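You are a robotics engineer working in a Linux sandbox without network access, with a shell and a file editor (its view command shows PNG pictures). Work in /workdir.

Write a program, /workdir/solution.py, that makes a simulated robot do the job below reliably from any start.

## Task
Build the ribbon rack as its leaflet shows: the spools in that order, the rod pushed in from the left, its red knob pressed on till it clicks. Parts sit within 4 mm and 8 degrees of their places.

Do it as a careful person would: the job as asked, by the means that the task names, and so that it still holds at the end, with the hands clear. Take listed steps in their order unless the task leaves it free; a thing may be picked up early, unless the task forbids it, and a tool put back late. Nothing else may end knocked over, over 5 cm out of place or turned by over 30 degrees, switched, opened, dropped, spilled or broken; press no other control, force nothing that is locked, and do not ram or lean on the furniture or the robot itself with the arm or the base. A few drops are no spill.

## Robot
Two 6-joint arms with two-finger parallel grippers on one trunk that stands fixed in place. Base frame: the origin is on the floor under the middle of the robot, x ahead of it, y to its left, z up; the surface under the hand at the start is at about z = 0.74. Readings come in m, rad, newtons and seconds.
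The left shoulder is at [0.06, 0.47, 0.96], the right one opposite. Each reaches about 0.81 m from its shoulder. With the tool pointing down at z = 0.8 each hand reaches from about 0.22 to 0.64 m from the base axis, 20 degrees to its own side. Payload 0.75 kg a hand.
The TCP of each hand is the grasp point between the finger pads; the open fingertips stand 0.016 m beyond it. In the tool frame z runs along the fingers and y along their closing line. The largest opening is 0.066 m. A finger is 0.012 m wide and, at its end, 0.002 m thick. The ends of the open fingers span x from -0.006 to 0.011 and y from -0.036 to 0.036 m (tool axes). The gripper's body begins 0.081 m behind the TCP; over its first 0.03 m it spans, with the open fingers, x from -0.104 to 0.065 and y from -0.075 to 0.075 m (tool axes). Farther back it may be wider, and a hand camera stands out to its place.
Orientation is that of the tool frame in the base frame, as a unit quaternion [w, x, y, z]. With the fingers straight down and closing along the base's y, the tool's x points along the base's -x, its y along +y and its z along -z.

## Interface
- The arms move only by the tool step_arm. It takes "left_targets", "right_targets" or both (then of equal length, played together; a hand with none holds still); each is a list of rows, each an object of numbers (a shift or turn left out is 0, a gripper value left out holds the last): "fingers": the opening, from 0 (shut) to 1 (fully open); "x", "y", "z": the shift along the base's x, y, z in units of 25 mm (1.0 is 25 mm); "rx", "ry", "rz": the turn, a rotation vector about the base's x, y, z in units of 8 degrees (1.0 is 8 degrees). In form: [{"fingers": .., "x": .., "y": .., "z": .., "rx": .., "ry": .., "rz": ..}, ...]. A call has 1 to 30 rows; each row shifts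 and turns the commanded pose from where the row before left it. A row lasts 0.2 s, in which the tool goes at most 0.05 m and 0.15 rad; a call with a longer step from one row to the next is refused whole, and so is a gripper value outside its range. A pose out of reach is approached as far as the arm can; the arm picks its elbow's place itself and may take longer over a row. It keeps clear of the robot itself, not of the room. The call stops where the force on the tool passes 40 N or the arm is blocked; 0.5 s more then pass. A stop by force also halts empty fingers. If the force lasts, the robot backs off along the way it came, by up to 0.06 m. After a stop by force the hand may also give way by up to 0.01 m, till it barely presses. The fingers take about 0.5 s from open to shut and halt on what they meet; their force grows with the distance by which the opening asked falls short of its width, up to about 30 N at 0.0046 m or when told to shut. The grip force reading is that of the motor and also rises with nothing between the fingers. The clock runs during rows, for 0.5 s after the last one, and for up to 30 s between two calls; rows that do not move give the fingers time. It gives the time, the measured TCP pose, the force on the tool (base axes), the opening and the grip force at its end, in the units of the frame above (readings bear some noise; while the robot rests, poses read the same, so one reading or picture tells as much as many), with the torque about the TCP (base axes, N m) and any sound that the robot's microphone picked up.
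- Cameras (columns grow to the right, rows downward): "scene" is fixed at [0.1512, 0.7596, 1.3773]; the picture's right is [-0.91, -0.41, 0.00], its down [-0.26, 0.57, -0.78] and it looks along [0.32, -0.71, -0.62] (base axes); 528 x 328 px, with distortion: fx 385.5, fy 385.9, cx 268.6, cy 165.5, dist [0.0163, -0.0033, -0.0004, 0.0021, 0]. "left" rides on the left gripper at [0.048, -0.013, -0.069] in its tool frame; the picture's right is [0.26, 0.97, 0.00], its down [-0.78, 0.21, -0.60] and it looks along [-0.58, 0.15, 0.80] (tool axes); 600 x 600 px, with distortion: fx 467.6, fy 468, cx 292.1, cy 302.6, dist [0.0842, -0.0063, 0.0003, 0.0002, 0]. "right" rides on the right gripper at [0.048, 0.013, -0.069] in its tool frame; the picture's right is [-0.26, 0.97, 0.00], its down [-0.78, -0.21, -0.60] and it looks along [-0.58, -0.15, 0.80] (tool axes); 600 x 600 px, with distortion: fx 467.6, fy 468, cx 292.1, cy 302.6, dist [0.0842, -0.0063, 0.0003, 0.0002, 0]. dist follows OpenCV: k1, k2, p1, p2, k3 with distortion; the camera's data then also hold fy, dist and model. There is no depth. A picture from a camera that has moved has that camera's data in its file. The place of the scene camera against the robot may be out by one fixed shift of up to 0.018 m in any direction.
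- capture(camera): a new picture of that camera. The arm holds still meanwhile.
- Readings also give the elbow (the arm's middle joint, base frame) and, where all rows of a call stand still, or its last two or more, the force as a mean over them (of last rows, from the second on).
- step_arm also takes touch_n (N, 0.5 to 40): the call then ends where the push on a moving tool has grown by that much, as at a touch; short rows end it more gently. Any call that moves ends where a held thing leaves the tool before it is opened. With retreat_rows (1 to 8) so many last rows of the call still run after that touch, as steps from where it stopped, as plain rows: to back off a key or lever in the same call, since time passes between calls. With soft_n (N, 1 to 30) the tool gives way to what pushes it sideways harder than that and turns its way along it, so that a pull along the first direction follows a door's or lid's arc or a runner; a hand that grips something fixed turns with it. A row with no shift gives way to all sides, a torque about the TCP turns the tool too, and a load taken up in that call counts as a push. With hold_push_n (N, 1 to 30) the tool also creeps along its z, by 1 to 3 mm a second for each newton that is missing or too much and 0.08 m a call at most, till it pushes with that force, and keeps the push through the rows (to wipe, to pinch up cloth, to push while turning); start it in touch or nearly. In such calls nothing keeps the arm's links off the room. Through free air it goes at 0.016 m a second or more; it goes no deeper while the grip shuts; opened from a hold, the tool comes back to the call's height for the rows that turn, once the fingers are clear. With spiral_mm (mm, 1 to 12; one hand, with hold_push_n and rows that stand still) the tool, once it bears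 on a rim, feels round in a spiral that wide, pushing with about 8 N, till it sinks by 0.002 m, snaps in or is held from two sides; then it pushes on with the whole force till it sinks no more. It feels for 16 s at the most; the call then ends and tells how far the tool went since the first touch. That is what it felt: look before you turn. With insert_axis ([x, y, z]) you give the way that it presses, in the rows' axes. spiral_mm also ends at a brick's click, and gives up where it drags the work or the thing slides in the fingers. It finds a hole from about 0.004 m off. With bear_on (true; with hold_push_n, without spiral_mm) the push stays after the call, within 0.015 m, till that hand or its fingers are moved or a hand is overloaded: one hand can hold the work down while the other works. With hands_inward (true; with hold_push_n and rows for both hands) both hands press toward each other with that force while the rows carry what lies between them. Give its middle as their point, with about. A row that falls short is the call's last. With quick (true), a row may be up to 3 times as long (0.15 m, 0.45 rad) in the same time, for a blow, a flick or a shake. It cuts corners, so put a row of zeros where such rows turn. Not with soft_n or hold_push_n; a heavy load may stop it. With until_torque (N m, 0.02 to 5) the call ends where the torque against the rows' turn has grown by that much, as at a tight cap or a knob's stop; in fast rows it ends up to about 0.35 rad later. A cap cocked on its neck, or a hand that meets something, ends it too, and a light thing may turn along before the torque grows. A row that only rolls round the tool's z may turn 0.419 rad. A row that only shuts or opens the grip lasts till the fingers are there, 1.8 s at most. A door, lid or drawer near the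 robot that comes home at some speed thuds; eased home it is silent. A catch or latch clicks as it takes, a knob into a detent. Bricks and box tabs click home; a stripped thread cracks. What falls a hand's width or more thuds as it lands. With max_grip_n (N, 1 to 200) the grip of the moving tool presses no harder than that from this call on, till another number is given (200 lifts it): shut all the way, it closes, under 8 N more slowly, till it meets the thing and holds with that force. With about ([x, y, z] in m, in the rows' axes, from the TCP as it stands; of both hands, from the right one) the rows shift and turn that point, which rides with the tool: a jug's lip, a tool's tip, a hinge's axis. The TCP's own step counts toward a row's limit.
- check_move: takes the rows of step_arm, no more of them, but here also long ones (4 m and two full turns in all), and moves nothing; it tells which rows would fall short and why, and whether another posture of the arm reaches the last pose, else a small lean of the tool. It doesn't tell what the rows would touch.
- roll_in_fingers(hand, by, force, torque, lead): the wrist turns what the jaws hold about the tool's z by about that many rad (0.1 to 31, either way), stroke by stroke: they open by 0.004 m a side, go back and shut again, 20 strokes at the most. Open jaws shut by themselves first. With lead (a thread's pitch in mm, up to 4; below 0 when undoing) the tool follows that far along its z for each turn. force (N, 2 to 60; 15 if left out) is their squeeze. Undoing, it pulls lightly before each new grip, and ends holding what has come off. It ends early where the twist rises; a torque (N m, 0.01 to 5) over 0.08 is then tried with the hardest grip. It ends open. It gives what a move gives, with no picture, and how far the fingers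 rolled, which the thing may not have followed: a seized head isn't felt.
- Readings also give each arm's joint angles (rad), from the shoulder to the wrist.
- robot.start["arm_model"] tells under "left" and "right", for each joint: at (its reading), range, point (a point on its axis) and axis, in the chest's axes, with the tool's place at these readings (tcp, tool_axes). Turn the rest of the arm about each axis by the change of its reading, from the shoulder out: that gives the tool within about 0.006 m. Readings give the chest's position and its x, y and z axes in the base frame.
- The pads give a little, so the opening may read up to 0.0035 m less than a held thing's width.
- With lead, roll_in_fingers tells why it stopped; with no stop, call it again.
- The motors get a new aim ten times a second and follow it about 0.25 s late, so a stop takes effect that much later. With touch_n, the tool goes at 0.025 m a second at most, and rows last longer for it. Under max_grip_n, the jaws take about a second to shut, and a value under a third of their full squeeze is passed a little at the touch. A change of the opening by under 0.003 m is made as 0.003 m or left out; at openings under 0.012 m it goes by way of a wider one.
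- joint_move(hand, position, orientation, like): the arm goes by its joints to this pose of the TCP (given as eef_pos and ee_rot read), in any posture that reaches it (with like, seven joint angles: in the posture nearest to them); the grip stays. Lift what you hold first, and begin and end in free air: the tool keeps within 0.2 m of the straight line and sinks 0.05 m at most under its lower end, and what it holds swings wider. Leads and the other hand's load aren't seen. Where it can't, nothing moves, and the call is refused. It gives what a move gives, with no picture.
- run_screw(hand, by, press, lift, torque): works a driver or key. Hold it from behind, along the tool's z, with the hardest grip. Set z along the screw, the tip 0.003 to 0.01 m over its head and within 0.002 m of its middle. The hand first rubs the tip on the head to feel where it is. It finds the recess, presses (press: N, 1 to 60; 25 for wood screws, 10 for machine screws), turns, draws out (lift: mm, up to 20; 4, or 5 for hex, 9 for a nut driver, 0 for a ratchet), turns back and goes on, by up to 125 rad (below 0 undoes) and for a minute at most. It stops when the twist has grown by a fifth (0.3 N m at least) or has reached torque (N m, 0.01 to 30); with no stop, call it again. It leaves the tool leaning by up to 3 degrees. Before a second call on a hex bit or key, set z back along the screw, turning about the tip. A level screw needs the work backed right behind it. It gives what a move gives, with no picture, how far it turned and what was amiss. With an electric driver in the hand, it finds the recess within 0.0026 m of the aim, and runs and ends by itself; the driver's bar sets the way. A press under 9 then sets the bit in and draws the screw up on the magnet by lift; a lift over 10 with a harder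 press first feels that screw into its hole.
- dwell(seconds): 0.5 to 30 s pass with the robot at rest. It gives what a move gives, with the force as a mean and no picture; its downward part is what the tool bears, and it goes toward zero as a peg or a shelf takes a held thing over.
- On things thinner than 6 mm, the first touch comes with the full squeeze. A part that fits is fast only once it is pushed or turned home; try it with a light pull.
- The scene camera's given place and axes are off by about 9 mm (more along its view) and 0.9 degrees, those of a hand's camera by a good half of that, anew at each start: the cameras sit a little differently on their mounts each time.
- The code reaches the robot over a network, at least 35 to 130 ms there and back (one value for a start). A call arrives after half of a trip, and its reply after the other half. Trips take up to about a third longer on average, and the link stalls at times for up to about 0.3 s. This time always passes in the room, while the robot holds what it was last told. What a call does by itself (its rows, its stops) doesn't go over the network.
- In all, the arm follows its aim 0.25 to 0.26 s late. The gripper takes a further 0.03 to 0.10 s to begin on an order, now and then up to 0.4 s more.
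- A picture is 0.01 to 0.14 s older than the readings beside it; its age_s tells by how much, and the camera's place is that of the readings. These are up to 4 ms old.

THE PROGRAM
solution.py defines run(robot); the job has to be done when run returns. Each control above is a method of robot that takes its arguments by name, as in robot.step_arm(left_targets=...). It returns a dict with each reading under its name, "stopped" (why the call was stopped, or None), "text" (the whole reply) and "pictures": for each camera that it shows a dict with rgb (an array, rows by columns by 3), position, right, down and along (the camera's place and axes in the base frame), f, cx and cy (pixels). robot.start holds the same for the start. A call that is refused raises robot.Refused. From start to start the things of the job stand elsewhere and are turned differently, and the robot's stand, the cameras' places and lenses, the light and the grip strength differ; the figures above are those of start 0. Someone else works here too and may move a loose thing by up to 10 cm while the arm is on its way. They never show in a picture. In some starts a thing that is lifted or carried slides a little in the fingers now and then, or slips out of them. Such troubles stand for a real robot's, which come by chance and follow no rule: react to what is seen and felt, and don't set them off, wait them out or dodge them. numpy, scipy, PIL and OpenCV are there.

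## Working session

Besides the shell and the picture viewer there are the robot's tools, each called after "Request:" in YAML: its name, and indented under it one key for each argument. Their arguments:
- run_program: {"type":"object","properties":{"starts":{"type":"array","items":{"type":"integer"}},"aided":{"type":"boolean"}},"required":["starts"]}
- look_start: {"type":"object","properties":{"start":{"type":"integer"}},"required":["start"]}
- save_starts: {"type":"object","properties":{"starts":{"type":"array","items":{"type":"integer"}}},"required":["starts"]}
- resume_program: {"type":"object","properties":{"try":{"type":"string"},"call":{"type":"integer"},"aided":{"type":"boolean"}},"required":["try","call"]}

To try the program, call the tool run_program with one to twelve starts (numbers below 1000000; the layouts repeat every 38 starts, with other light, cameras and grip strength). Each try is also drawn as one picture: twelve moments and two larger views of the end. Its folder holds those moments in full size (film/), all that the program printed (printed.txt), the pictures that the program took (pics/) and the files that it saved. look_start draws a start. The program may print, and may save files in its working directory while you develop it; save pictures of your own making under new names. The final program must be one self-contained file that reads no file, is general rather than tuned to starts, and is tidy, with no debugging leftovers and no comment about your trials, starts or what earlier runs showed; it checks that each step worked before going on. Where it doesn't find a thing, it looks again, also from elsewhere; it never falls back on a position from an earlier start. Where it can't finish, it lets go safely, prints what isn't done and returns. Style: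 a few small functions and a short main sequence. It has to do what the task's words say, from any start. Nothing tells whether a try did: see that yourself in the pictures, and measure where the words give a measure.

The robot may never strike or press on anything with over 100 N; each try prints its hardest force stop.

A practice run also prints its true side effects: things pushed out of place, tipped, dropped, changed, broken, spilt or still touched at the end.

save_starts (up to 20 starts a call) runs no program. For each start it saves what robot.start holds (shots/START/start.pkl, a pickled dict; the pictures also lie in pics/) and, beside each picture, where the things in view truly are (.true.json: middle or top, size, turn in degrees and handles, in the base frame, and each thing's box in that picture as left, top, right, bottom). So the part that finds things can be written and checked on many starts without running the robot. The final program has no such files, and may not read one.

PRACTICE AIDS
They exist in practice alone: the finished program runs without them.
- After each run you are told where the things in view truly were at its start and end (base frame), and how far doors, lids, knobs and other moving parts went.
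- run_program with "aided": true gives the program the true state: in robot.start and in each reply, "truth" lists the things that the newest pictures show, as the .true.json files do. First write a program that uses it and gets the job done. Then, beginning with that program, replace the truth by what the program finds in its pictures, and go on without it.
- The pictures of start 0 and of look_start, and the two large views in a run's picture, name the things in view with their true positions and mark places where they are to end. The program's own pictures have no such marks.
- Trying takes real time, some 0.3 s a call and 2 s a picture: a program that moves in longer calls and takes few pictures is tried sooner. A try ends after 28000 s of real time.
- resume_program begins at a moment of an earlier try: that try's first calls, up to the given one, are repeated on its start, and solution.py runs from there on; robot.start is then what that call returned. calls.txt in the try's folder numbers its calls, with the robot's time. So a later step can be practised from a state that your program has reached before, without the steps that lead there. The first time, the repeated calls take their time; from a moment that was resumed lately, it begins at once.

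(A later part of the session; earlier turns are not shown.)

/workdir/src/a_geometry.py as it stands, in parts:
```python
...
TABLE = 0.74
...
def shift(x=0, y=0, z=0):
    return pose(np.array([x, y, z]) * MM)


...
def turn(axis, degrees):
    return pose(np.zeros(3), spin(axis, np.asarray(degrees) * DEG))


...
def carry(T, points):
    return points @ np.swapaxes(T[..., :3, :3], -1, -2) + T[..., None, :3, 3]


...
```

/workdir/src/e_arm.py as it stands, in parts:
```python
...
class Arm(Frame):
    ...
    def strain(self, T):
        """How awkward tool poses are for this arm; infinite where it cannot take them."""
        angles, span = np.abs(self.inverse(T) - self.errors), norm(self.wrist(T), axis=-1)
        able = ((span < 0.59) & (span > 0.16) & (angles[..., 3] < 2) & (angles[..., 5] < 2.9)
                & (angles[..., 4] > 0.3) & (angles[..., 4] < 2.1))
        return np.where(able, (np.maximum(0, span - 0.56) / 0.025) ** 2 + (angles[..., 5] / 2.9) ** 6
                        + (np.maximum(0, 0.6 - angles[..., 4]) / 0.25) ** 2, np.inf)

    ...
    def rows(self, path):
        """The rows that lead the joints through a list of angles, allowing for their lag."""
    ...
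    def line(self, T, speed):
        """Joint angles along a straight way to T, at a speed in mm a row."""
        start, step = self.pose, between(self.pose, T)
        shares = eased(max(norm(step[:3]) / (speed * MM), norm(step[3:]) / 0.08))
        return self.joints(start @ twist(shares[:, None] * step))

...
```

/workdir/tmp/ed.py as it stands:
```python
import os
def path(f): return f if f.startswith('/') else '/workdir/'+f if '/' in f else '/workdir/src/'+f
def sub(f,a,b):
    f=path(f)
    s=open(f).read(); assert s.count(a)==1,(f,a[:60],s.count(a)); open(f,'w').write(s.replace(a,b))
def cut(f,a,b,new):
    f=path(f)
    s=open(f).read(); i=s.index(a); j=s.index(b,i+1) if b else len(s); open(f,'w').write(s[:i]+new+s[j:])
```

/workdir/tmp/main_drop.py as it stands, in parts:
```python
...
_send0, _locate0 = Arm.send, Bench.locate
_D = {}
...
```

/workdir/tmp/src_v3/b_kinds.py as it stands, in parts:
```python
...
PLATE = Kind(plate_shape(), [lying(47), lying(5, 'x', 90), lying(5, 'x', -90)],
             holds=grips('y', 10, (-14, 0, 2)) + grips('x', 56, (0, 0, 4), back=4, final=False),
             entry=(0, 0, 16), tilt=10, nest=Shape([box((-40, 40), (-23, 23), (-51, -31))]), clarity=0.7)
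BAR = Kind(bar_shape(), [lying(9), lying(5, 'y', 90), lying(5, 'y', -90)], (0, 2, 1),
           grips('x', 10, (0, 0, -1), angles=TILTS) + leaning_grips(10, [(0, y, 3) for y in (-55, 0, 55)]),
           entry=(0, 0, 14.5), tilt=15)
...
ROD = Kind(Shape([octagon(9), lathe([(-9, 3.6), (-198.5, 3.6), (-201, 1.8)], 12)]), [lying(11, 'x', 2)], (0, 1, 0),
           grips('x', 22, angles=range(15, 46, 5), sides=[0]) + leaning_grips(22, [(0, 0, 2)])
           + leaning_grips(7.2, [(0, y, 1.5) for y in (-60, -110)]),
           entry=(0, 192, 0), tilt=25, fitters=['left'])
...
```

```bash
cd /workdir; cat src/f_bench.py src/g_plan.py
```

```text
# ---------------------------------------------------------------- the parts on the table

WORK_AREA = 0.48    # things farther than this from the base belong to other kits
# Where to look for a missing part: distance ahead, distance to either side of the base, and heading.
SWEEP = [(0.28, 0.05, 90), (0.42, 0.22, 0), (0.27, 0.25, 90), (0.57, 0.12, 0), (0.42, 0.04, 0), (0.42, 0.36, 0),
         (0.56, 0.28, 45)]


class Part(Frame):
    """A part rides on a hand while it is held and on the base once it is fitted."""

    def __init__(self, belief, name, kind, colour, place=None):
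        super().__init__(belief)
        self.name, self.kind, self.colour, self.place = name, kind, colour, place
        self.holder = self.fell = None
        self.handled = self.missed = self.seated = False

    def loosen(self, spread):
        """A round part's roll about its own axis is left as it is."""
        keep = np.array([1, 1, 1, 1, self.kind not in (SPOOL, ROD, KNOB), 1])
        super().loosen(spread * keep * keep[:, None])

    def stir(self, mm, degrees):
        """Allows for the part having moved: between the fingers, in the rack or on the table."""
        if isinstance(self.parent, Arm):
            self.loosen(doubt(self.local, PAD, (mm, mm / 20, mm), (degrees / 10, degrees, degrees / 10)))
        elif self.parent and self.kind is ROD:
            self.loosen(doubt(self.local, self.local, (mm / 8, mm, mm / 8), degrees / 25))
        elif self.parent:
            self.loosen(doubt(self.local, self.local, mm, degrees))
        else:
            self.loosen(doubt(self.local, pose(self.local[:3, 3]), (mm, mm, 0), (0, 0, degrees)))

    def middle(self):
        corners = self.kind.shape.corners
        return carry(self.pose, (corners.min(0) + corners.max(0))[None] / 2)[0]

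    def askew(self, points):
        """Whether the part may lie at any angle and on other things at these points, as it fell near them."""
        return self.fell is not None and norm(points[..., :2] - self.fell[:2], axis=-1) < 0.13

    def rolls(self):
        """The turns to try on an eight-sided part that neither the fingers nor the table hold by a flat."""
        free = isinstance(self.parent, Part) or self.askew(self.middle()) or abs(self.pose[2, 1]) > 0.7
        return turn('y', [0, -11, 11, 22] if free and self.kind in (ROD, KNOB) else [0])

    def rests(self):
        """The ways to lie that are worth looking for, each with the cells of the GRID where it is."""
        upright, *others = self.kind.rests
        if self.kind.nest and not self.handled:
            upright = shift(z=4) @ upright
        rests = [(rest, True) for rest in [upright] + others * (self.handled or self.missed)]
        if self.fell is not None:
            tilts = [np.eye(4), *turn('x', [-28, 28]), *turn('y', [-28, 28])]
            rests += [(shift(z=rise) @ pose(rest[:3, 3], (tilt @ rest)[:3, :3]), self.askew(GRID))
                      for rest in self.kind.rests for tilt in tilts for rise in (6, 28)]
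        return rests

    def nested(self):
        return self.kind.nest and not self.handled and abs(self.local[2, 1]) < 0.5

    def suppose(self, T, mm, degrees):
        """Takes it that the part rests at T, give or take a slide and a turn."""
        self.parent, self.local = None, T
        height, tilt = (10, 15) if self.askew(self.middle()) else (1.5, 2.5) if self.nested() else (0.4, 0.3)
        self.reset(None, T, doubt(T, pose(T[:3, 3]), (mm, mm, height), (tilt, tilt, degrees)))
        if self.nested():
            self.holder = T

    def forget(self):
        self.parent, self.local, self.seated = None, None, False
        if not self.handled:
            self.holder = None

    def fall(self):
        """Takes it that the part lies somewhere beneath where it was."""
        self.fell, self.seated = self.middle(), False
        self.suppose(shift(z=(TABLE - self.middle()[2]) / MM + 25) @ self.pose, 40, 30)

    def height_over(self, T):
        """How many mm the part's higher end stands over where a pose has it."""
        miss = inv(T) @ self.pose
        return (miss[2, 3] + (miss[2, 1] * self.kind.shape.corners[:, 1]).max()) / MM

    def lies_at(self, T):
        miss = inv(T) @ self.pose
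        return max(norm(miss[:2, 3]) / MM, self.height_over(T)) < 3.2 and self.kind.misturn(miss) < 7 * DEG


def levelled(T, rest):
    """The pose nearest to T that rests on the table in a given way."""
    R = T[:3, :3] @ rest[:3, :3].T
    return pose(T[:3, 3] * (1, 1, 0), spin('z', np.arctan2(R[1, 0] - R[0, 1], R[0, 0] + R[1, 1]))) @ rest


def heading_of(direction):
    return np.arctan2(direction[1], direction[0]) / DEG


def overlap(part, T, other, U):
    return other.kind.shape.holds(carry(inv(U) @ T, part.kind.shape.points), 8 * MM).mean() > 0.3


class Bench:
    """Both arms, the base and the parts, and the looking that keeps their poses up to date."""

    def __init__(self, robot):
        self.robot, self.belief = robot, Belief(5 + len(STEPS))
        self.left, self.right = self.arms = [Arm(robot, self.belief, side) for side in SIDES]
        self.base = Part(self.belief, 'base', BASE, 'blue')
        self.parts = [Part(self.belief, *step) for step in STEPS]
        self.bare = np.zeros(GRID.shape[:2], bool)

    def known(self, but=None):
        return [part for part in [self.base] + self.parts if part is not but and part.local is not None
                and (part.parent is not self.base or self.base.local is not None)]

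    def fitted(self):
        return [part for part in self.parts if part.parent is self.base]

    def active(self, but=None):
        return [arm for arm in self.arms if arm is not but and not arm.parked]

    def obstacles(self, but=None):
        holders = [(part.kind.nest, part.holder) for part in self.parts if part.holder is not None]
        return [(part.kind.shape, part.pose) for part in self.known(but)] + holders

    def fit(self, arm, view, shape, colour, guess, slopes, screens=()):
        """Fits a shape that is expected at a pose in the camera's frame; also gives the filter's update."""
        prior = slopes @ self.belief.spread @ slopes.T + doubt(guess, guess, 0.2, 0.15)
        fit = Fit(view, shape, colour, guess, prior, [(other, inv(arm.camera.pose) @ T) for other, T in screens])
        step = between(guess, fit.pose)
        fit.surprise = step @ inv(prior) @ step
        if fit.surprise > 60:
            fit.match = fit.outline = 0
        return fit, lambda: self.belief.update(slopes, prior, step, fit.spread)

    def gauge(self, arm, view):
        """Finds the camera's place on the hand from the fingers' outline."""
        fit, update = self.fit(arm, view, finger_shape(arm.opening, -34), 'black', *arm.seen_by(arm.camera))
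        if fit.outline > 0.93:
            update()
            arm.gauged = True

    def fit_part(self, arm, view, part):
        screens = self.obstacles(part) + [(arm.fingers(), arm.pose)]
        for other in self.active(but=arm):
            screens += [(other.fingers(), other.pose), (HAND_SHAPE, other.pose)]
        guess, slopes = part.seen_by(arm.camera)
        return max((self.fit(arm, view, part.kind.shape, part.colour, guess @ roll, adjoint(inv(roll)) @ slopes, screens)
                    for roll in part.rolls()), key=lambda result: result[0].merit())

    def observe(self, arm, view, part, least=0.55, loose=None):
        """Refines a part's pose from a view. Gives the fit, with a match of 0 if the view doesn't bear it out.

        If the view is better explained by a jolt to a loose thing (the part, or what it rides on) or to the
        arm that looks, that is believed.
        """
        fit, update = self.fit_part(arm, view, part)
        if loose and fit.share > 0.12 and fit.merit() < 0.75:
            spread = self.belief.spread.copy()
            loose.stir(6, 6)
            arm.loosen(np.eye(6) * (0.3 * DEG) ** 2)
            jolted = self.fit_part(arm, view, part)
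            if jolted[0].match > least and jolted[0].merit() > fit.merit() + 0.15:
                fit, update = jolted
                print('   jolt', loose.name)
            else:
                self.belief.spread = spread
        if fit.match < least or fit.share < 0.12:
            fit.match = 0
            return fit
        update()
        if part.nested():
            part.holder = part.pose
        return fit

    def discover(self, arm, view, parts):
        """Looks for parts anywhere in a view. Where several guesses fit one patch, the best has it."""
        guesses, claimed = [], [(part, part.pose) for part in self.known() if part not in parts]
        for part in parts:
            riders = [other for other in self.parts if other.parent is part]
            for rest, area in part.rests():
                for T in candidates(view, arm.camera.pose, part, riders, rest, area):
                    part.suppose(T, 40, 30)
                    if self.base.local is not None and norm(part.middle() - self.base.middle()) > WORK_AREA:
                        continue
                    fit = self.fit_part(arm, view, part)[0]
                    if min(fit.outline, fit.apart) > 0.6 and fit.share > 0.3:
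                        T = arm.camera.pose @ fit.pose
                        T = T if part.askew(part.middle()) else levelled(T, rest)
                        guesses.append((fit, part, T, 0.3 if riders else 0.5))
            part.forget()
        guesses.sort(key=lambda guess: -guess[0].outline - guess[0].detail - 0.2 * (guess[1].kind is PLATE) * guess[1].handled)
        for fit, part, T, share in guesses:
            if part.local is None and not any(other.colour == part.colour and overlap(part, T, other, U)
                                              for other, U in claimed):
                claimed.append((part, T))
                part.suppose(T, 40, 10)
                clear = fit.outline * fit.detail * fit.apart > part.kind.clarity * (0.8 if part.missed else 1)
                if not (clear and fit.share > share and self.observe(arm, view, part, 0.6).match):
                    part.forget()

    def scan(self, arm, view):
        """Refines what is known, looks for what is not, and notes where the table is bare.

        Rod and bar look alike: they serve as no landmarks, and while one is missing the other is judged anew.
        """
        if not arm.gauged:
            self.gauge(arm, view)
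        for part in self.known():
            loose = part.parent is None and part is not self.base
            rivals = [other for other in self.parts if other.colour == part.colour and other.kind is not part.kind]
            if loose and rivals:
                part.stir(3, 2)
            fit = self.observe(arm, view, part, loose=None if part.parent else part)
            if loose and fit.share > 0.6 and (not fit.match or any(other.local is None for other in rivals)):
                part.forget()
        for group in ([self.base], self.parts):
            self.discover(arm, view, [part for part in group if part.local is None])
        self.note_bare(arm, view)

    def note_bare(self, arm, view):
        self.bare |= view.from_above(view.shows('table'), arm.camera.pose, TABLE) > 0.9

    def use(self, arm):
        """Makes room for an arm to work."""
        for other in self.active(but=arm):
            other.park()

    def peer(self, arm, *args, **options):
        T = arm.vantage(*args, **options)
        self.use(arm)
        arm.travel(T)
        return arm.look()

    def nearer(self, point):
        """The empty hand to look at a point with; near the middle, the one that is out already."""
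        return max(self.arms, key=lambda arm: (not arm.load, point[1] * arm.sign - 0.12 * arm.parked))

    def search(self, wanted, points, distance=0.38):
        """Looks at one point after another till the wanted parts are found."""
        for x, y, heading in points:
            if all(part.local is not None for part in wanted):
                return
            point = np.array([x, y, TABLE])
            arm = self.nearer(point)
            with suppress(Trouble):
                self.scan(arm, self.peer(arm, point, distance, heading, either_way=True))

    def surroundings(self):
        y = 0.05 if self.base.local is None else self.base.pose[1, 3]
        return [(x, y + side * aside, heading) for x, aside, heading in SWEEP for side in (-1, 1)]

    def locate(self, part):
        """Finds a part afresh, in a view that is centred on it."""
        long = part.kind in (BAR, ROD)
        distance = 0.19 + part.kind.length / 2
        for attempt in range(4):
            self.search([part], self.surroundings())
            if part.local is None:
                part.missed = True
                break
            point, arm = part.middle(), self.nearer(part.middle())
            heading = heading_of(part.pose[:, 1]) if long else -20 * arm.sign
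            view = self.peer(arm, point, distance, heading + (0, 0, 40, -40)[attempt], either_way=True)
            part.forget()
            self.scan(arm, view)
            if part.local is None:
                if attempt and part is not self.base:
                    part.fell = point
                self.search([part], [(*point[:2], 0), (*point[:2], 90)])
            elif norm(part.middle() - point) < 0.055 and (part.kind is not KNOB or self.orient_knob(arm, part)):
                return
        raise Trouble(f'the {part.name} was not found')

    def orient_knob(self, arm, knob):
        """Looks at an end of the knob to tell which one has the hole."""
        view = self.peer(arm, knob.middle(), 0.2, heading_of(knob.pose[:, 1]), tilt=10, either_way=True)
        knob.forget()
        self.discover(arm, view, [knob])
        if knob.local is None:
            return False
        T = inv(arm.camera.pose) @ knob.pose
        facing = unit(inv(T)[:3, 3])[1]
        middle, rim = (sample(view.log[..., 0], view.pixels(carry(T, np.array(ring) * MM))).mean()
                       for ring in (lathe([(10 * np.sign(facing), radius)], 12) for radius in (1.5, 7.8)))
        if (middle < rim - 0.2) != (facing > 0):
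            knob.suppose(knob.pose @ turn('z', 180), 3, 5)
        return abs(facing) > 0.35

    def survey(self):
        """Calibrates both arms on their own fingers and on the base, and looks round."""
        for arm in self.arms:
            self.scan(arm, arm.look())
        self.search([self.base], [(0.45, y, 0) for y in (0.05, -0.1, 0.2, -0.25)])
        self.locate(self.base)
        for arm in sorted(self.arms, key=lambda arm: arm.parked):
            middle = self.base.middle()
            for offset, distance, heading in [((0, 0), 0.26, -70), ((-0.03, 0.22), 0.36, 0), ((-0.16, 0.08), 0.38, -75)]:
                with suppress(Trouble):
                    point = middle + (offset[0], offset[1] * arm.sign, 0)
                    self.scan(arm, self.peer(arm, point, distance, heading * arm.sign))


# ---------------------------------------------------------------- choosing arm, grip and where to set down

PLAY = 8 * MM            # how much wider than a part the fingers open round it
FINGERS = np.r_[finger_shape(0).corners, finger_shape(0).points[::9]]
BODY = MM * np.array(box(np.linspace(-104, 65, 5), np.linspace(-75, 75, 5), [-81]) + box((-104, 65), (-75, 75), [-111])
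                     + box((30, 72), (-35, 0, 35), [-55]))


def cells(points):
    index = np.clip(np.rint((points[..., :2] - GRID[0, 0]) / CELL).astype(int), 0, np.array(GRID.shape[:2]) - 1)
    return index[..., 0], index[..., 1]


def widened(image, mm):
    return cv2.dilate(np.float32(image), cv2.getStructuringElement(cv2.MORPH_ELLIPSE, (2 * round(mm * MM / CELL) + 1,) * 2))


class Relief:
    """The heights of all that a hand must keep off while it handles a part."""

    def __init__(self, bench, part, more=()):
        self.known = self.heights(bench.obstacles(part) + list(more))
        explained = widened(np.maximum(self.known, self.heights([(part.kind.shape, part.pose)])) > TABLE + MM, 35)
        strange = widened(-widened(bench.bare + explained > 0, 3), 6) == 0
        self.known[GRID[..., 0] < 0.181] = 0.85    # the robot's own platform
        self.wary = np.maximum(widened(self.known, 5), strange * (TABLE + 0.085))
        self.free = widened((self.known > TABLE + MM) | (widened(bench.bare, 3) == 0), 15) == 0

    @staticmethod
    def heights(things):
        heights = np.full(GRID.shape[:2], TABLE, np.float32)
        for corners in sorted((carry(T, solid) for shape, T in things for solid in shape.solids), key=lambda c: c[:, 2].max()):
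            paint(heights, [(corners[:, :2] - GRID[0, 0])[:, ::-1] / CELL], corners[:, 2].max())
        return heights

    def effort(self, arm, kind, places, allowed=True):
        """The cost of each of a kind's grips on a part at each of some places; infinite if it cannot be taken."""
        cost = np.full((len(places), len(kind.grips)), np.inf)
        usable = np.flatnonzero(allowed & ((places[0] @ kind.grips)[:, 2, 2] < -np.cos(52 * DEG)))
        T = places[:, None] @ kind.grips[usable]
        tilt, lean = np.arcsin(-T[..., 2, 0]) / DEG, np.arcsin(T[..., 2, 1]) / DEG
        value = arm.strain(T) + ((tilt - kind.tilt) / 25) ** 2 + (lean / 15) ** 2 + 1.5 * (kind.widths[usable] > 0.04)
        able = np.nonzero(np.isfinite(value))
        apart = (kind.widths[usable][able[1], None, None] + PLAY) / 2 * np.sign(FINGERS) * (0, 1, 0)
        points = np.concatenate([carry(T[able], FINGERS + apart), carry(T[able], BODY)], 1)
        touches, nears = ((points[..., 2] < heights[cells(points)]).any(1) for heights in (self.known, self.wary))
        value[able] += np.where(touches, np.inf, 2.0 * nears)
        cost[:, usable] = value
        return cost

    def spots(self, kind):
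        """Poses between the arms in which a part can be set down."""
        x, y, yaw = np.mgrid[250:480:30, -160:260:30, 0:360:15].reshape(3, -1)
        poses = pose(np.c_[x, y, 0 * x] * MM) @ turn('z', yaw) @ kind.rests[0]
        return poses[self.free[cells(carry(poses, kind.shape.points[::8]))].all(1)]


class Leg:
    """One arm's carrying of a part: to a spot on the table, or into the rack if there is no spot."""

    def __init__(self, cost, bench, part, arm, take, leave, spot=None):
        self.cost, self.base, self.part, self.arm, self.take, self.spot = cost, bench.base, part, arm, take, spot
        self.twin = part.kind.grips[leave] @ inv(part.kind.grips[take])

    def goal(self):
        return self.base.pose @ self.part.place if self.spot is None else self.spot

    def tool(self, x=0, y=0, z=0):
        """The tool's pose that brings the part to an offset from its goal, turned whichever way suits the grip."""
        return self.goal() @ shift(x, y, z) @ self.twin @ inv(self.part.local)

    def miss(self):
        """How far the part is off its goal, in mm along the goal's axes."""
        return between(self.goal(), self.part.pose)[:3] / MM


def shut_off(bench, part):
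    """Whether the hands might not get at a part where it lies, once the parts before it are in the rack."""
    built = [(other.kind.shape, bench.base.pose @ other.place) for other in bench.parts[:bench.parts.index(part)]]
    relief = Relief(bench, part, built)
    places = pose(MM * np.array(box((-3, 3), (-3, 3), [0]))) @ part.pose
    return np.isinf([relief.effort(arm, part.kind, places) for arm in bench.arms]).all((0, 2)).any()


def plan(bench, part, its_turn=True):
    """The next leg of the easiest way to get a part into the rack; before its turn, that ends on the table."""
    kind, relief, goal = part.kind, Relief(bench, part), bench.base.pose @ part.place
    take, fit, legs = {}, {}, []
    for arm in bench.arms:
        take[arm] = relief.effort(arm, kind, part.pose[None])[0]
        fit[arm] = relief.effort(arm, kind, goal[None], kind.final & (arm.side in kind.fitters))[0]
        fit[arm] += arm.strain(goal @ shift(*kind.entry) @ kind.grips) / 2
        costs = take[arm][:, None] + kind.unlike + fit[arm] + (0 if its_turn else np.inf)
        legs.append(Leg(costs.min(), bench, part, arm, *np.unravel_index(costs.argmin(), costs.shape)))
    spots = relief.spots(kind) if min(leg.cost for leg in legs) > 4 else []
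    if len(spots):
        onward = np.inf
        for arm in bench.arms:
            finish = (kind.unlike + fit[arm]).min(1)
            onward = np.minimum(onward, (relief.effort(arm, kind, spots, np.isfinite(finish)) + finish).min(1))
        for arm in bench.arms:
            fetch = take[arm][:, None] + kind.unlike
            costs = fetch.min(0) + relief.effort(arm, kind, spots, np.isfinite(fetch.min(0))) + onward[:, None] + 3
            spot, leave = np.unravel_index(costs.argmin(), costs.shape)
            legs.append(Leg(costs.min(), bench, part, arm, fetch[:, leave].argmin(), leave, spots[spot]))
    leg = min(legs, key=lambda leg: leg.cost)
    if leg.cost == np.inf:
        raise Trouble(f'no hand can get at the {part.name}')
    return leg


def plan_rest(bench, arm):
    """The leg that lays an arm's load on the table again."""
    part, relief = arm.load, Relief(bench, arm.load)
    spots = relief.spots(part.kind)
    costs = relief.effort(arm, part.kind, spots, part.kind.unlike[arm.hold] == 0) if len(spots) else np.array(np.inf)
    if costs.min() == np.inf:
        raise Trouble(f'there is no room to lay the {part.name} down')
    spot, leave = np.unravel_index(costs.argmin(), costs.shape)
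    return Leg(costs.min(), bench, part, arm, arm.hold, leave, spots[spot])
```

```bash
cd /workdir; cat src/h_act.py src/i_main.py; cat tmp/main_drop.py tmp/dev.py
```

```text
# ---------------------------------------------------------------- handling

def follow_rack(bench, arm, view):
    """Updates the rack's pose from a view; tells whether any of it was seen where it is believed to be."""
    base, seen = bench.base, False
    for part in [part for part in bench.known() if base in (part, part.parent)]:
        part.stir(*((0.7, 0.3) if part is base else (0.2, 0.3)))
        seen |= bench.observe(arm, view, part, loose=None if seen else base).match > 0
    return seen


def sight(bench, arm, part, mm, degrees, least=0.45):
    """Takes a picture to check and refine where a resting part is."""
    view = arm.look()
    bench.note_bare(arm, view)
    follow_rack(bench, arm, view)
    part.stir(mm, degrees)
    if not bench.observe(arm, view, part, least, loose=part).match:
        raise Trouble(f'the {part.name} is not where it was expected')


def sight_load(bench, part):
    """Checks how a part sits in the hand: first with the other hand's camera, if that watches, then with its own.

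    Tells whether the part and whether the rack showed.
    """
    part.stir(1, 1.5)
    load = rack = False
    for arm in [arm for arm in bench.active() if not arm.load] + [part.parent]:
        view = arm.look()
        rack |= follow_rack(bench, arm, view)
        load |= bench.observe(arm, view, part, 0.45, loose=None if load else part).match > 0
    return load, rack


def grasp(bench, arm, part, index):
    """Closes a hand on a part, guided by two pictures on the way."""
    grip, width = part.kind.grips[index], part.kind.widths[index]
    arm.travel(part.pose @ grip @ shift(z=-75))
    sight(bench, arm, part, 5, 5)
    arm.glide(part.pose @ grip @ shift(z=-34), opening=width + PLAY)
    sight(bench, arm, part, 1, 1, least=0.35)
    arm.feed(part.pose @ grip, -arm.pose[:3, 2])
    if between(arm.pose, part.pose @ grip)[2] > 6 * MM:
        raise Trouble(f'the fingers did not get round the {part.name}')
    arm.grip(0)
    print('   gripped', arm.opening, (between(part.pose @ grip, arm.pose) * ([1e3] * 3 + [57.3] * 3)).round(1))
    if not -0.004 < arm.opening - width < 0.002:
        raise Trouble(f'the {part.name} was not gripped')
    part.attach(arm)
    part.loosen(doubt(part.local, PAD, (0.5, 2, 0.7), (2, 1, 2)))
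    part.tie(arm, inv(grip), doubt(part.local, PAD, (20, 0.3, 20), (1.5, 20, 1)))
    arm.load, arm.hold, part.handled, part.fell = part, index, True, None


def withdraw(arm):
    """Eases off, opens the fingers a little and draws them back."""
    arm.load = None
    arm.glide(arm.pose)
    arm.grip(arm.opening + PLAY)
    arm.glide(arm.pose @ shift(z=-30), speed=6)
    arm.glide(arm.pose @ shift(z=-45), opening=WIDEST)


def leave(bench, part):
    """Lets go of a part that is in its place in the rack."""
    arm = part.parent
    part.reset(bench.base, part.place, doubt(part.place, part.place, 0.7, 0.3))
    part.stir(0.7, 1.5)
    withdraw(arm)


def set_down(bench, leg):
    """Lowers the load onto the table."""
    arm, part = leg.arm, leg.part
    arm.travel(leg.tool(z=30))
    sight_load(bench, part)
    arm.glide(leg.tool(z=6))
    arm.glide(leg.tool(z=-2), speed=4, touching=True)
    print('   down', leg.miss().round(1))
    part.suppose(leg.spot, 3, 3)
    withdraw(arm)
    sight(bench, arm, part, 1, 1)


def pick_up(bench, leg):
    """Takes a part and lifts it; out of the rack, it is drawn the way that it went in."""
    arm, part, entry = leg.arm, leg.part, leg.part.kind.entry
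    print('   leg', part.name, leg.arm.side, round(leg.cost, 1), leg.spot is not None)
    way = bench.base.pose[:3, :3] @ (entry + 12 * unit(entry)) if part.parent else (0, 0, 30)
    bench.use(arm)
    grasp(bench, arm, part, leg.take)
    arm.glide(shift(*way) @ arm.pose, speed=8)


def fetch(bench, part):
    """Takes a part with the hand that is to fit it, by way of the table if that hand cannot reach it."""
    for _ in range(3):
        leg = plan(bench, part)
        pick_up(bench, leg)
        if leg.spot is None:
            return leg
        set_down(bench, leg)
    raise Trouble(f'the {part.name} could not be passed to the hand that fits it')


def fetch_early(bench):
    """Brings to the front the parts that the growing rack would shut off."""
    for part in bench.parts:
        if part.local is not None and shut_off(bench, part):
            bench.locate(part)
            if shut_off(bench, part):
                leg = plan(bench, part, its_turn=False)
                pick_up(bench, leg)
                set_down(bench, leg)


def watch(bench, leg, y=0):
    """Turns the idle hand's camera on the load's way, y mm left of its place."""
    arm = bench.right if leg.arm is bench.left else bench.left
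    point = (leg.goal() @ shift(y=y, z=15))[:3, 3]
    arm.travel(arm.vantage(point, 0.34, -50 * arm.sign, tilt=15, shun=leg.arm.pose))


def approach(bench, leg, aside=0, watched=0):
    """Carries the load till it hovers over its place, or so many mm left of it. A moved rack is looked for."""
    for _ in range(3):
        bench.use(leg.arm)
        leg.arm.travel(leg.arm.raised(leg.tool(y=aside)))
        watch(bench, leg, watched)
        load, rack = sight_load(bench, leg.part)
        if not load or leg.arm.strain(leg.tool()) == np.inf:
            raise Trouble(f'the {leg.part.name} has slipped in the fingers')
        if rack:
            return
        bench.locate(bench.base)
    raise Trouble('the rack is not where it was expected')


# ---------------------------------------------------------------- fitting

def put(bench, leg):
    """Lowers a plate, the bar or a spool into its place. Once inside it is not drawn out, lest it lift the rack."""
    arm, part, rim = leg.arm, leg.part, leg.part.kind.entry[2]
    approach(bench, leg)
    for _ in range(5):
        arm.glide(leg.tool(z=rim + 14), speed=10)
        sight_load(bench, part)
        for _ in range(2):
            arm.feed(leg.tool(z=-2), leg.goal()[:3, 2], rim + 2, part.local)
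            sight_load(bench, part)
            height = part.height_over(leg.goal())
            print('   down', leg.miss().round(1), round(height, 1))
            if not 3 < height < rim - 4:
                break
        if height < rim - 4:
            return leave(bench, part)
        print('on rim', part.name, leg.miss().round(1))
    arm.glide(leg.tool(z=rim + 14), speed=10)
    raise Trouble(f'the {part.name} does not go into its place')


def advance(bench, leg, out):
    """Pushes the rod on through one hole, till its head is so many mm out. A tip that catches shoves the rack."""
    for rise in (0.5, -1, 2):
        leg.arm.glide(leg.tool(y=out, z=rise), speed=5)
        bench.base.stir(2, 0.5)
        sight_load(bench, leg.part)
        print('   out', out, leg.miss().round(1), _err(bench.base))
        if leg.miss()[1] < out + 6:
            return
        print('rod caught', out, leg.miss().round(1))
        leg.arm.glide(leg.tool(y=out + 20), speed=5)
    raise Trouble('the rod catches on its way')


def thread(bench, leg):
    """Pushes the rod in from the left, hole by hole, while the other hand's camera watches."""
    arm, rod, entry = leg.arm, leg.part, ROD.entry[1]
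    approach(bench, leg, entry + 32, watched=40)
    for gap, rise in [(32, 10), (18, 0)]:
        arm.glide(leg.tool(y=entry + gap, z=rise))
        sight_load(bench, rod)
    arm.feed(leg.tool(y=entry - 4, z=0.5), leg.goal()[:3, 1], 6, rod.local @ shift(y=-201))
    print('   entry', (between(leg.goal(), rod.pose @ shift(y=-201)) * ([1e3] * 3 + [57.3] * 3)).round(1))
    try:
        for out in (180, 154):
            advance(bench, leg, out)
        watch(bench, leg, -80)
        for out in (118, 82, 46, 10, -1):
            advance(bench, leg, out)
    except Trouble:
        arm.glide(leg.tool(y=entry + 15), speed=6)
        raise
    leave(bench, rod)


def squeeze(bench, starts, force):
    """Both hands press toward each other along the rod with a force; gives how much nearer they have come."""
    def closed():
        return (starts[0] - starts[1] - bench.left.pose + bench.right.pose)[:3, 3] @ way

    way = bench.base.pose[:3, 1]
    rows = [arm.rows([arm.joints(pose(-arm.sign * way * closed() / 2) @ start) + arm.give(-arm.sign * way * force)])
            for arm, start in zip(bench.arms, starts)]
    left, right = (some + [{}] * (max(map(len, rows)) - len(some)) for some in rows)
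    reply = bench.robot.step_arm(left_targets=left, right_targets=right)
    for arm in bench.arms:
        arm.take_in(reply, touching=True)
    print('   squeeze', force, [((a.pose - s)[:3, 3] * 1e3).round(1) for a, s in zip(bench.arms, starts)], round(closed() * 1e3, 1), reply.get('heard'))
    if reply['stopped']:
        raise Trouble(f'the arms stopped: {reply["stopped"]}')
    return closed()


def click(bench):
    """Presses harder step by step till the knob is heard to click, then tries it with a light pull."""
    starts = [arm.pose for arm in bench.arms]
    for force in range(2, 21, 2):
        squeeze(bench, starts, force)
        if 'snap' in bench.right.heard or 'click' in bench.right.heard:
            eased_off, pulled, _ = (squeeze(bench, starts, force) for force in (0, -3, 0))
            return eased_off - pulled < 3 * MM
    squeeze(bench, starts, 0)
    return False


def press(bench, leg):
    """Presses the knob onto the rod's tip while the left hand holds the rod's head."""
    arm, knob, rod, entry = leg.arm, leg.part, bench.parts[-2], KNOB.entry[1]
    approach(bench, leg, entry - 35)
    arm.glide(leg.tool(y=entry - 35, z=8))
    grasp(bench, bench.left, rod, Relief(bench, rod).effort(bench.left, ROD, rod.pose[None], ROD.final).argmin())
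    try:
        for ahead, rise in [(0, 0.8), (0, 0.8), (1.5, 1.5), (-1.5, 1.5), (0, -1)]:
            arm.glide(leg.tool(y=entry - 15), speed=6)
            sight_load(bench, knob)
            arm.heard = ''
            arm.feed(leg.tool(ahead, -3, rise), -leg.goal()[:3, 1], -entry - 3, knob.local)
            print('   on', leg.miss().round(1))
            if leg.miss()[1] > entry + 1.5 and click(bench):
                return leave(bench, knob)
            print('no click')
        raise Trouble('the knob does not click')
    except Trouble:
        arm.glide(leg.tool(y=entry - 15), speed=6)
        raise
    finally:
        leave(bench, rod)


# ---------------------------------------------------------------- the job

def rack_views(bench):
    """Pictures of the rack: from where the hands are, then from other sides."""
    for arm in bench.active():
        yield arm, arm.look()
    for arm, aside, heading in [(None, 0, 0), (bench.left, 0.05, -60), (bench.right, -0.05, 60), (None, 0, -30)]:
        point = bench.base.middle() + (0, aside, 0)
        arm = arm or bench.nearer(point)
        yield arm, bench.peer(arm, point, 0.27, heading)


def verify(bench):
    """Looks at the rack till its newest part has been seen in its place, and no other out of it."""
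    base, doubtful, seen = bench.base, bench.fitted(), set()
    base.stir(2, 1)
    for arm, view in rack_views(bench):
        base.stir(0.7, 0.3)
        fit = bench.observe(arm, view, base, loose=base)
        if not fit.match:
            if fit.share > 0.3:
                bench.locate(base)
            continue
        for part in doubtful:
            part.stir(1, 1.5)
            fit = bench.observe(arm, view, part, loose=part)
            if fit.match:
                seen.add(part)
                print('   lies', part.name, (between(base.pose @ part.place, part.pose) * ([1e3] * 3 + [57.3] * 3)).round(1))
            if fit.match or fit.share > 0.5:
                part.seated = bool(fit.match) and part.lies_at(base.pose @ part.place)
        doubtful = [part for part in doubtful if not part.seated]
        if not doubtful:
            return
    for part in doubtful:
        print(f'The {part.name} was not seen in its place.')
        if part not in seen and not pinned(bench, part):
            part.fall()


def recover(bench):
    """After a failed step, lays down what a hand still holds and draws the fingers back."""
    for arm in bench.arms:
        with suppress(Trouble):
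            arm.send([{}])
            if arm.load and arm.opening > arm.load.kind.widths[arm.hold] - 4 * MM:
                bench.use(arm)
                set_down(bench, plan_rest(bench, arm))
        with suppress(Trouble):
            if arm.load:
                arm.load.fall()
            if arm.opening < WIDEST - 5 * MM:
                withdraw(arm)


def pinned(bench, part):
    """Whether a part is in the rack and cannot be taken out again."""
    pins = {PLATE: (BAR, ROD), BAR: (), SPOOL: (ROD,), ROD: (KNOB,), KNOB: (KNOB,)}[part.kind]
    return part.parent is bench.base and any(other.kind in pins for other in bench.fitted())


def build_in(bench, part):
    """Finds, fetches and fits a part, unless it has fallen into its place."""
    if part.parent is None:
        bench.locate(part)
        if part.kind is not KNOB and part.lies_at(bench.base.pose @ part.place):
            return part.attach(bench.base)
    {ROD: thread, KNOB: press}.get(part.kind, put)(bench, fetch(bench, part))


def run(robot):
    bench = Bench(robot)
    for _ in range(len(STEPS) + 12):
        try:
            if bench.base.local is None:
                bench.survey()
            if bench.fitted():
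                verify(bench)
            else:
                fetch_early(bench)
            part = next((part for part in bench.parts if not (part.seated or pinned(bench, part))), None)
            if part is None:
                break
            build_in(bench, part)
        except (Trouble, robot.Refused) as trouble:
            print('Trouble:', trouble)
            recover(bench)
    for arm in bench.arms:
        with suppress(Trouble):
            arm.park(aside=0.2)
    missing = [part.name for part in bench.parts if not part.seated]
    print('Not fitted: ' + ', '.join(missing) if missing else 'The rack is built.')


# ---- dev: emulated drops and moved things
LIMIT = 3000
_send0, _locate0 = Arm.send, Bench.locate
_D = {}


def _setup(bench):
    if not _D:
        rng = np.random.default_rng(int(abs(bench.robot.start['left_force'][0]) * 1000 + bench.robot.start['pictures']['left']['f'] * 100))
        order = rng.permutation(9)
        _D.update(rng=rng, drop={bench.parts[i]: int(rng.integers(0, 7)) for i in order[:NDROP]}, move={bench.parts[i] for i in order[NDROP:NDROP + NMOVE]}, bench=bench)
        print('PLAN drop', {p.name: k for p, k in _D['drop'].items()}, 'move', [p.name for p in _D['move']])


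def _send(self, rows, touching=False, opening=None):
    part = self.load
    if part is not None and part in _D.get('drop', {}) and opening is None and self.opening > 0.003 and not (part.kind is ROD and _D['bench'].parts[-1].handled):
        near = norm((inv(_D['bench'].base.pose @ part.place) @ part.pose)[:3, 3] / MM - part.kind.entry) < 16
        if _D['drop'][part] <= 0 or near:
            del _D['drop'][part]
            k = int(_D['rng'].integers(0, len(rows))) if not near else 0
            if k:
                _send0(self, rows[:k], touching)
            low = carry(part.pose, part.kind.shape.corners)[:, 2].min()
            print('DROP', part.name, 'at', (part.middle() * 1e3).round(), 'rel base', ((part.middle() - _D['bench'].base.middle()) * 1e3).round(), 'low', round((low - TABLE) * 1e3))
            _send0(self, [{}, {}], True, self.opening + 0.005)
            _send0(self, [{}], True, 0)
            raise Trouble('emulated drop')
        _D['drop'][part] -= 1
    return _send0(self, rows, touching, opening)


def _locate1(bench, part):
    _setup(bench)
    _locate0(bench, part)
    if part in _D['move'] and not part.handled:
        _D['move'].discard(part)
        a = _D['rng'].uniform(0, 6.28)
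        d = _D['rng'].uniform(20, 90) * np.array([np.cos(a), np.sin(a)])
        print('MOVE', part.name, d.round())
        c = pose(part.middle())
        part.suppose(shift(*d) @ c @ turn('z', _D['rng'].uniform(-25, 25)) @ inv(c) @ part.pose, 1, 1)


Arm.send, Bench.locate = _send, _locate1
NDROP, NMOVE = 3, 1


# ================================================================ development harness
import pickle, time, os
np.set_printoptions(precision=2, suppress=True, linewidth=220)
_LOG = []
_say = print
_TXT = []


def print(*a):
    _TXT.append(' '.join(map(str, a)))
    if os.environ.get('ECHO') or not _TXT[-1].startswith('   '):
        _say(*a)

_STATE = dict(n=0, clock=0, truth=[], t0=time.time())


class _Robot:
    def __init__(s, r):
        s.r, s.start, s.Refused = r, r.start, r.Refused
        _LOG.append(('start', {}, s.strip(r.start)))

    def strip(s, reply):
        out = {k: v for k, v in reply.items() if k != 'pictures'}
        out['pictures'] = {c: {**p, 'rgb': cv2.imencode('.png', p['rgb'])[1]} for c, p in reply.get('pictures', {}).items() if c != 'scene'}
        return out

    def __getattr__(s, name):
        def call(**kw):
            if _STATE['clock'] > globals().get('LIMIT', 1700):
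                raise SystemError('dev time limit')
            reply = getattr(s.r, name)(**kw)
            _LOG.append((name, kw, s.strip(reply)))
            _STATE['clock'] = reply.get('clock', _STATE['clock'])
            if reply.get('truth') is not None and name == 'capture':
                _STATE['truth'] = reply['truth']
            if reply.get('stopped') or 'out of reach' in reply['text'] or reply.get('heard'):
                print('!!', len(_LOG) - 1, name, reply.get('stopped'), [l for l in reply['text'].split('\n') if not l.startswith(('left', 'right', 'chest', 'clock'))])
            return reply
        return call


_CENTRE = {id(BASE): ((0, 0, 22), 'ribbon rack base'), id(PLATE): ((-18.5, 0, -12), 'end plate'), id(BAR): ((0, 0, 0), 'measuring bar'),
           id(SPOOL): ((0, 0, 0), 'ribbon spool'), id(ROD): ((0, -96, 0), 'ribbon rod'), id(KNOB): ((0, 0, 0), 'rod knob')}


def _err(part):
    if part.local is None:
        return ''
    c, name = _CENTRE[id(part.kind)]
    p = carry(part.pose, np.array([c]) * MM)[0]
    ts = [t for t in _STATE['truth'] if t['name'] == name]
    y = part.pose[:3, 1]
    out = 'at %s yaw %.1f' % ((p * 1e3).round(1), np.degrees(np.arctan2(y[1], y[0])))
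    if ts:
        t = min(ts, key=lambda t: norm(t['centre'] - p))
        out += ' ERR %s (yaw %s tilt %s)' % (((p - t['centre']) * 1e3).round(1), t['yaw'], t['tilt'])
    return out


def _draw(view):
    if not hasattr(view, 'im'):
        view.im = np.clip(view.rgb[..., ::-1] * (215 / np.percentile(view.rgb, 97)), 0, 255).astype(np.uint8).copy()
    return view.im


_view_init = View.__init__
_VIEWS = []


def _view(self, picture):
    _view_init(self, picture)
    self.n = len(_LOG) - 1
    self.tag = ''
    _flush()
    _VIEWS.append(self)


def _flush():
    while _VIEWS:
        v = _VIEWS.pop()
        im = _draw(v)[::-1, ::-1].copy()
        cv2.putText(im, f'{v.n} {v.tag}', (4, 18), 0, 0.55, (255, 255, 255), 1)
        cv2.imwrite(f'ov_{_STATE["n"]:03d}.jpg', im, [cv2.IMWRITE_JPEG_QUALITY, 88])
        _STATE['n'] += 1


View.__init__ = _view
_fit_init = Fit.__init__
_LAST = {}


def _fit(self, view, shape, colour, guess, spread, screens=()):
    t = time.time()
    _fit_init(self, view, shape, colour, guess, spread, screens)
    _LAST.update(fit=self, match=self.outline, guess=guess, dt=time.time() - t)
    self.m0, self.guess, self.args = self.match, guess, (view, shape, self.pose, screens)
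    if colour == 'black':
        print('   fingers match %.2f' % self.match, between(guess, self.pose) * ([1e3] * 3 + [57.3] * 3))


Fit.__init__ = _fit
_observe = Bench.observe


def _obs(self, arm, view, part, *a, **k):
    f = _observe(self, arm, view, part, *a, **k)
    if f.share:
        col = (0, 255, 0) if f.match > 0.65 else (0, 255, 255) if f.match else (0, 0, 255)
        for u in Edges(*f.args).pixels:
            cv2.circle(_draw(view), tuple(np.round(u * 8).astype(int)), 5, col, -1, cv2.LINE_AA, 3)
        view.tag += f'{part.name.split()[0]}:{f.m0:.2f} '
        print('   ov%d #%d %s %-16s %s m %.2f d %.2f sh %.2f su %.0f step %s %s' % (_STATE['n'], view.n, arm.side[0], part.name, 'ok' if f.match else 'NO', f.m0, f.detail, f.share, f.surprise,
              (between(f.guess, f.pose) * ([1e3] * 3 + [57.3] * 3)).round(1), _err(part)))
    return f


Bench.observe = _obs


def _trace(name, show=lambda *a, **k: ''):
    f = globals()[name]

    def g(*a, **k):
        print('   == %s #%d t=%.0f %s' % (name, len(_LOG) - 1, _STATE['clock'], show(*a, **k)))
        return f(*a, **k)
    globals()[name] = g


def _tilt(T):
    return 'tcp %s yaw %.0f tilt %.0f lean %.0f' % ((T[:3, 3] * 1e3).round(0), heading_of(-T[:3, 0]), -np.arcsin(T[2, 0]) / DEG, np.arcsin(T[2, 1]) / DEG)


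_trace('grasp', lambda b, arm, part, i, *a: f'{arm.side} {part.name} w {part.kind.widths[i]} ' + _tilt(part.pose @ part.kind.grips[i]))
_trace('verify')
_trace('recover')
for _n in ('put', 'set_down', 'thread', 'press'):
    if _n in globals():
        _trace(_n, lambda b, leg: f'{leg.arm.side} {leg.part.name} ' + _tilt(leg.tool()))
_run = run


def run(robot):
    try:
        _run(_Robot(robot))
    finally:
        _flush()
        open('log.txt', 'w').write('\n'.join(_TXT) + '\n')
        pickle.dump(_LOG, open('log.pkl', 'wb'))
        print('calls', len(_LOG), 'clock', _STATE['clock'], 'real', round(time.time() - _STATE['t0']), 'cpu', round(time.process_time()))


def _frames(b):
    return [b.left, b.right, b.left.camera, b.right.camera, b.base] + b.parts


def _dump(b):
    fs = _frames(b)
    state = [{k: (('frame', fs.index(v)) if isinstance(v, Frame) else v) for k, v in f.__dict__.items()
              if k not in ('belief', 'robot', 'kind', 'block', 'place')} for f in fs]
    pickle.dump(dict(frames=state, spread=b.belief.spread, bare=b.bare, start=_LOG[0][2], offset=_OFF[0]), open('ck_%03d.pkl' % (len(_LOG) - 1 + _OFF[0]), 'wb'))


def _restore(b):
    d = pickle.load(open(RESUME, 'rb'))
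    fs = _frames(b)
    for f, s in zip(fs, d['frames']):
        f.__dict__.update({k: fs[v[1]] if isinstance(v, tuple) and v[:1] == ('frame',) else v for k, v in s.items()})
    b.belief.spread[:], b.bare = d['spread'], d['bare']


_OFF = [0]
RESUME = globals().get('RESUME')
if RESUME:
    Bench.survey = _restore
    _OFF[0] = int(RESUME[-7:-4])
    _robot_init = _Robot.__init__

    def _ri(s, r):
        st = pickle.load(open(RESUME, 'rb'))['start']
        s.r, s.Refused = r, r.Refused
        s.start = {**st, 'pictures': {c: {**p, 'rgb': cv2.imdecode(p['rgb'], 1)} for c, p in st['pictures'].items()}}
        _LOG.append(('start', {}, st))
    _Robot.__init__ = _ri
_locate = Bench.locate


def _loc(b, part):
    print('   == locate #%d t=%.0f %s' % (len(_LOG) - 1, _STATE['clock'], part.name))
    _dump(b)
    return _locate(b, part)


Bench.locate = _loc
```

```bash
cd /workdir/tmp; cp -r ../src src_v4; cat > e5.py <<'EOF'
from ed import *
sub('f_bench.py', """        guesses.sort(key=lambda guess: -guess[0].outline - guess[0].detail - 0.2 * (guess[1].kind is PLATE) * guess[1].handled)
        for fit, part, T, share in guesses:
""", """        for _, fit, part, T, share in sorted(guesses, key=lambda guess: -guess[0]):
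""")
sub('f_bench.py', """                        guesses.append((fit, part, T, 0.3 if riders else 0.5))
""", """                        rank = fit.outline + fit.detail + 0.2 * (part.kind is PLATE and part.handled)
                        guesses.append((rank, fit, part, T, 0.3 if riders else 0.5))
""")
sub('f_bench.py', '''Where several guesses fit one patch, the best has it."""''', '''Where several guesses fit one patch, the best has it.

        Of the two plates, one that has been handled goes first, as only that one can have left its holder.
        """''')
s = open('main_drop.py').read()
s = s.replace("int(abs(bench.robot.start['left_force'][0]) * 1000 + bench.robot.start['pictures']['left']['f'] * 100)", "int(bench.robot.start['pictures']['left']['rgb'].astype(np.int64).sum())")
s = s.replace("""            low = carry(""", """            tipped = 0
            if not near and carry(part.pose, part.kind.shape.corners)[:, 2].min() > TABLE + 0.02 and part.kind not in (BAR, ROD):
                for _ in range(20):
                    tipped = _D['rng'].uniform(25, 45) * _D['rng'].choice([-1, 1])
                    T = shift(z=15) @ self.pose @ turn('x', tipped)
                    if np.isfinite(self.strain(T)) and T[2, 3] > TABLE + 0.07:
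                        _send0(self, self.rows(self.line(T, 15)))
                        break
                    tipped = 0
            low = carry(""")
s = s.replace("'low', round((low - TABLE) * 1e3))", "'low', round((low - TABLE) * 1e3), 'tipped', round(tipped))")
s = s.replace("int(rng.integers(0, 7))", "int(rng.integers(1, 5))")
open('main_drop.py', 'w').write(s)
EOF
python3 e5.py; cd ..; ./mk.sh tmp/main_drop.py; cat tmp/sm.py; cat tmp/ov.py; ls runs | tail -5; nproc
```

```text
1827 solution.py
"""sm.py RUNS: condensed log of events"""
import sys,re
for run in sys.argv[1:]:
    print('#####',run); cur=''; last=''
    for l in open(run+'/log.txt'):
        l=l.rstrip()
        m=re.match(r'\s+== (\w+) #(\d+) t=\d+ ?(.*)',l)
        if m: cur=f'{m.group(1)} #{m.group(2)} {m.group(3)[:18]}'
        if re.match(r'\s+jolt',l): last=l.strip(); continue
        if last and re.match(r'\s+ov',l):
            st=[float(x) for x in re.search(r'step \[(.*?)\]',l).group(1).split()]
            if max(map(abs,st))>3.5: print('  ',cur,'|',last,'|',re.sub(r' +',' ',l.strip())[:100])
            last=''
        if not l.startswith('   ') and not l.startswith(('calls','The rack is b')) and 'snap' not in l: print('  ',cur,'|',l[:100])
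import sys,cv2,glob
sys.path.insert(0,'/workdir/tmp')
from mont import mont
idx=eval(sys.argv[2]); cols=int(sys.argv[3]) if len(sys.argv)>3 else 4; sc=float(sys.argv[4]) if len(sys.argv)>4 else 0.65
ims=[cv2.imread(f'{sys.argv[1]}/ov_{i:03d}.jpg') for i in idx]
cv2.imwrite('/workdir/tmp/a.png',mont([i for i in ims if i is not None],cols,sc))
027_start1049
027_start1050
027_start1055
027_start1056
027_start1058
2
```

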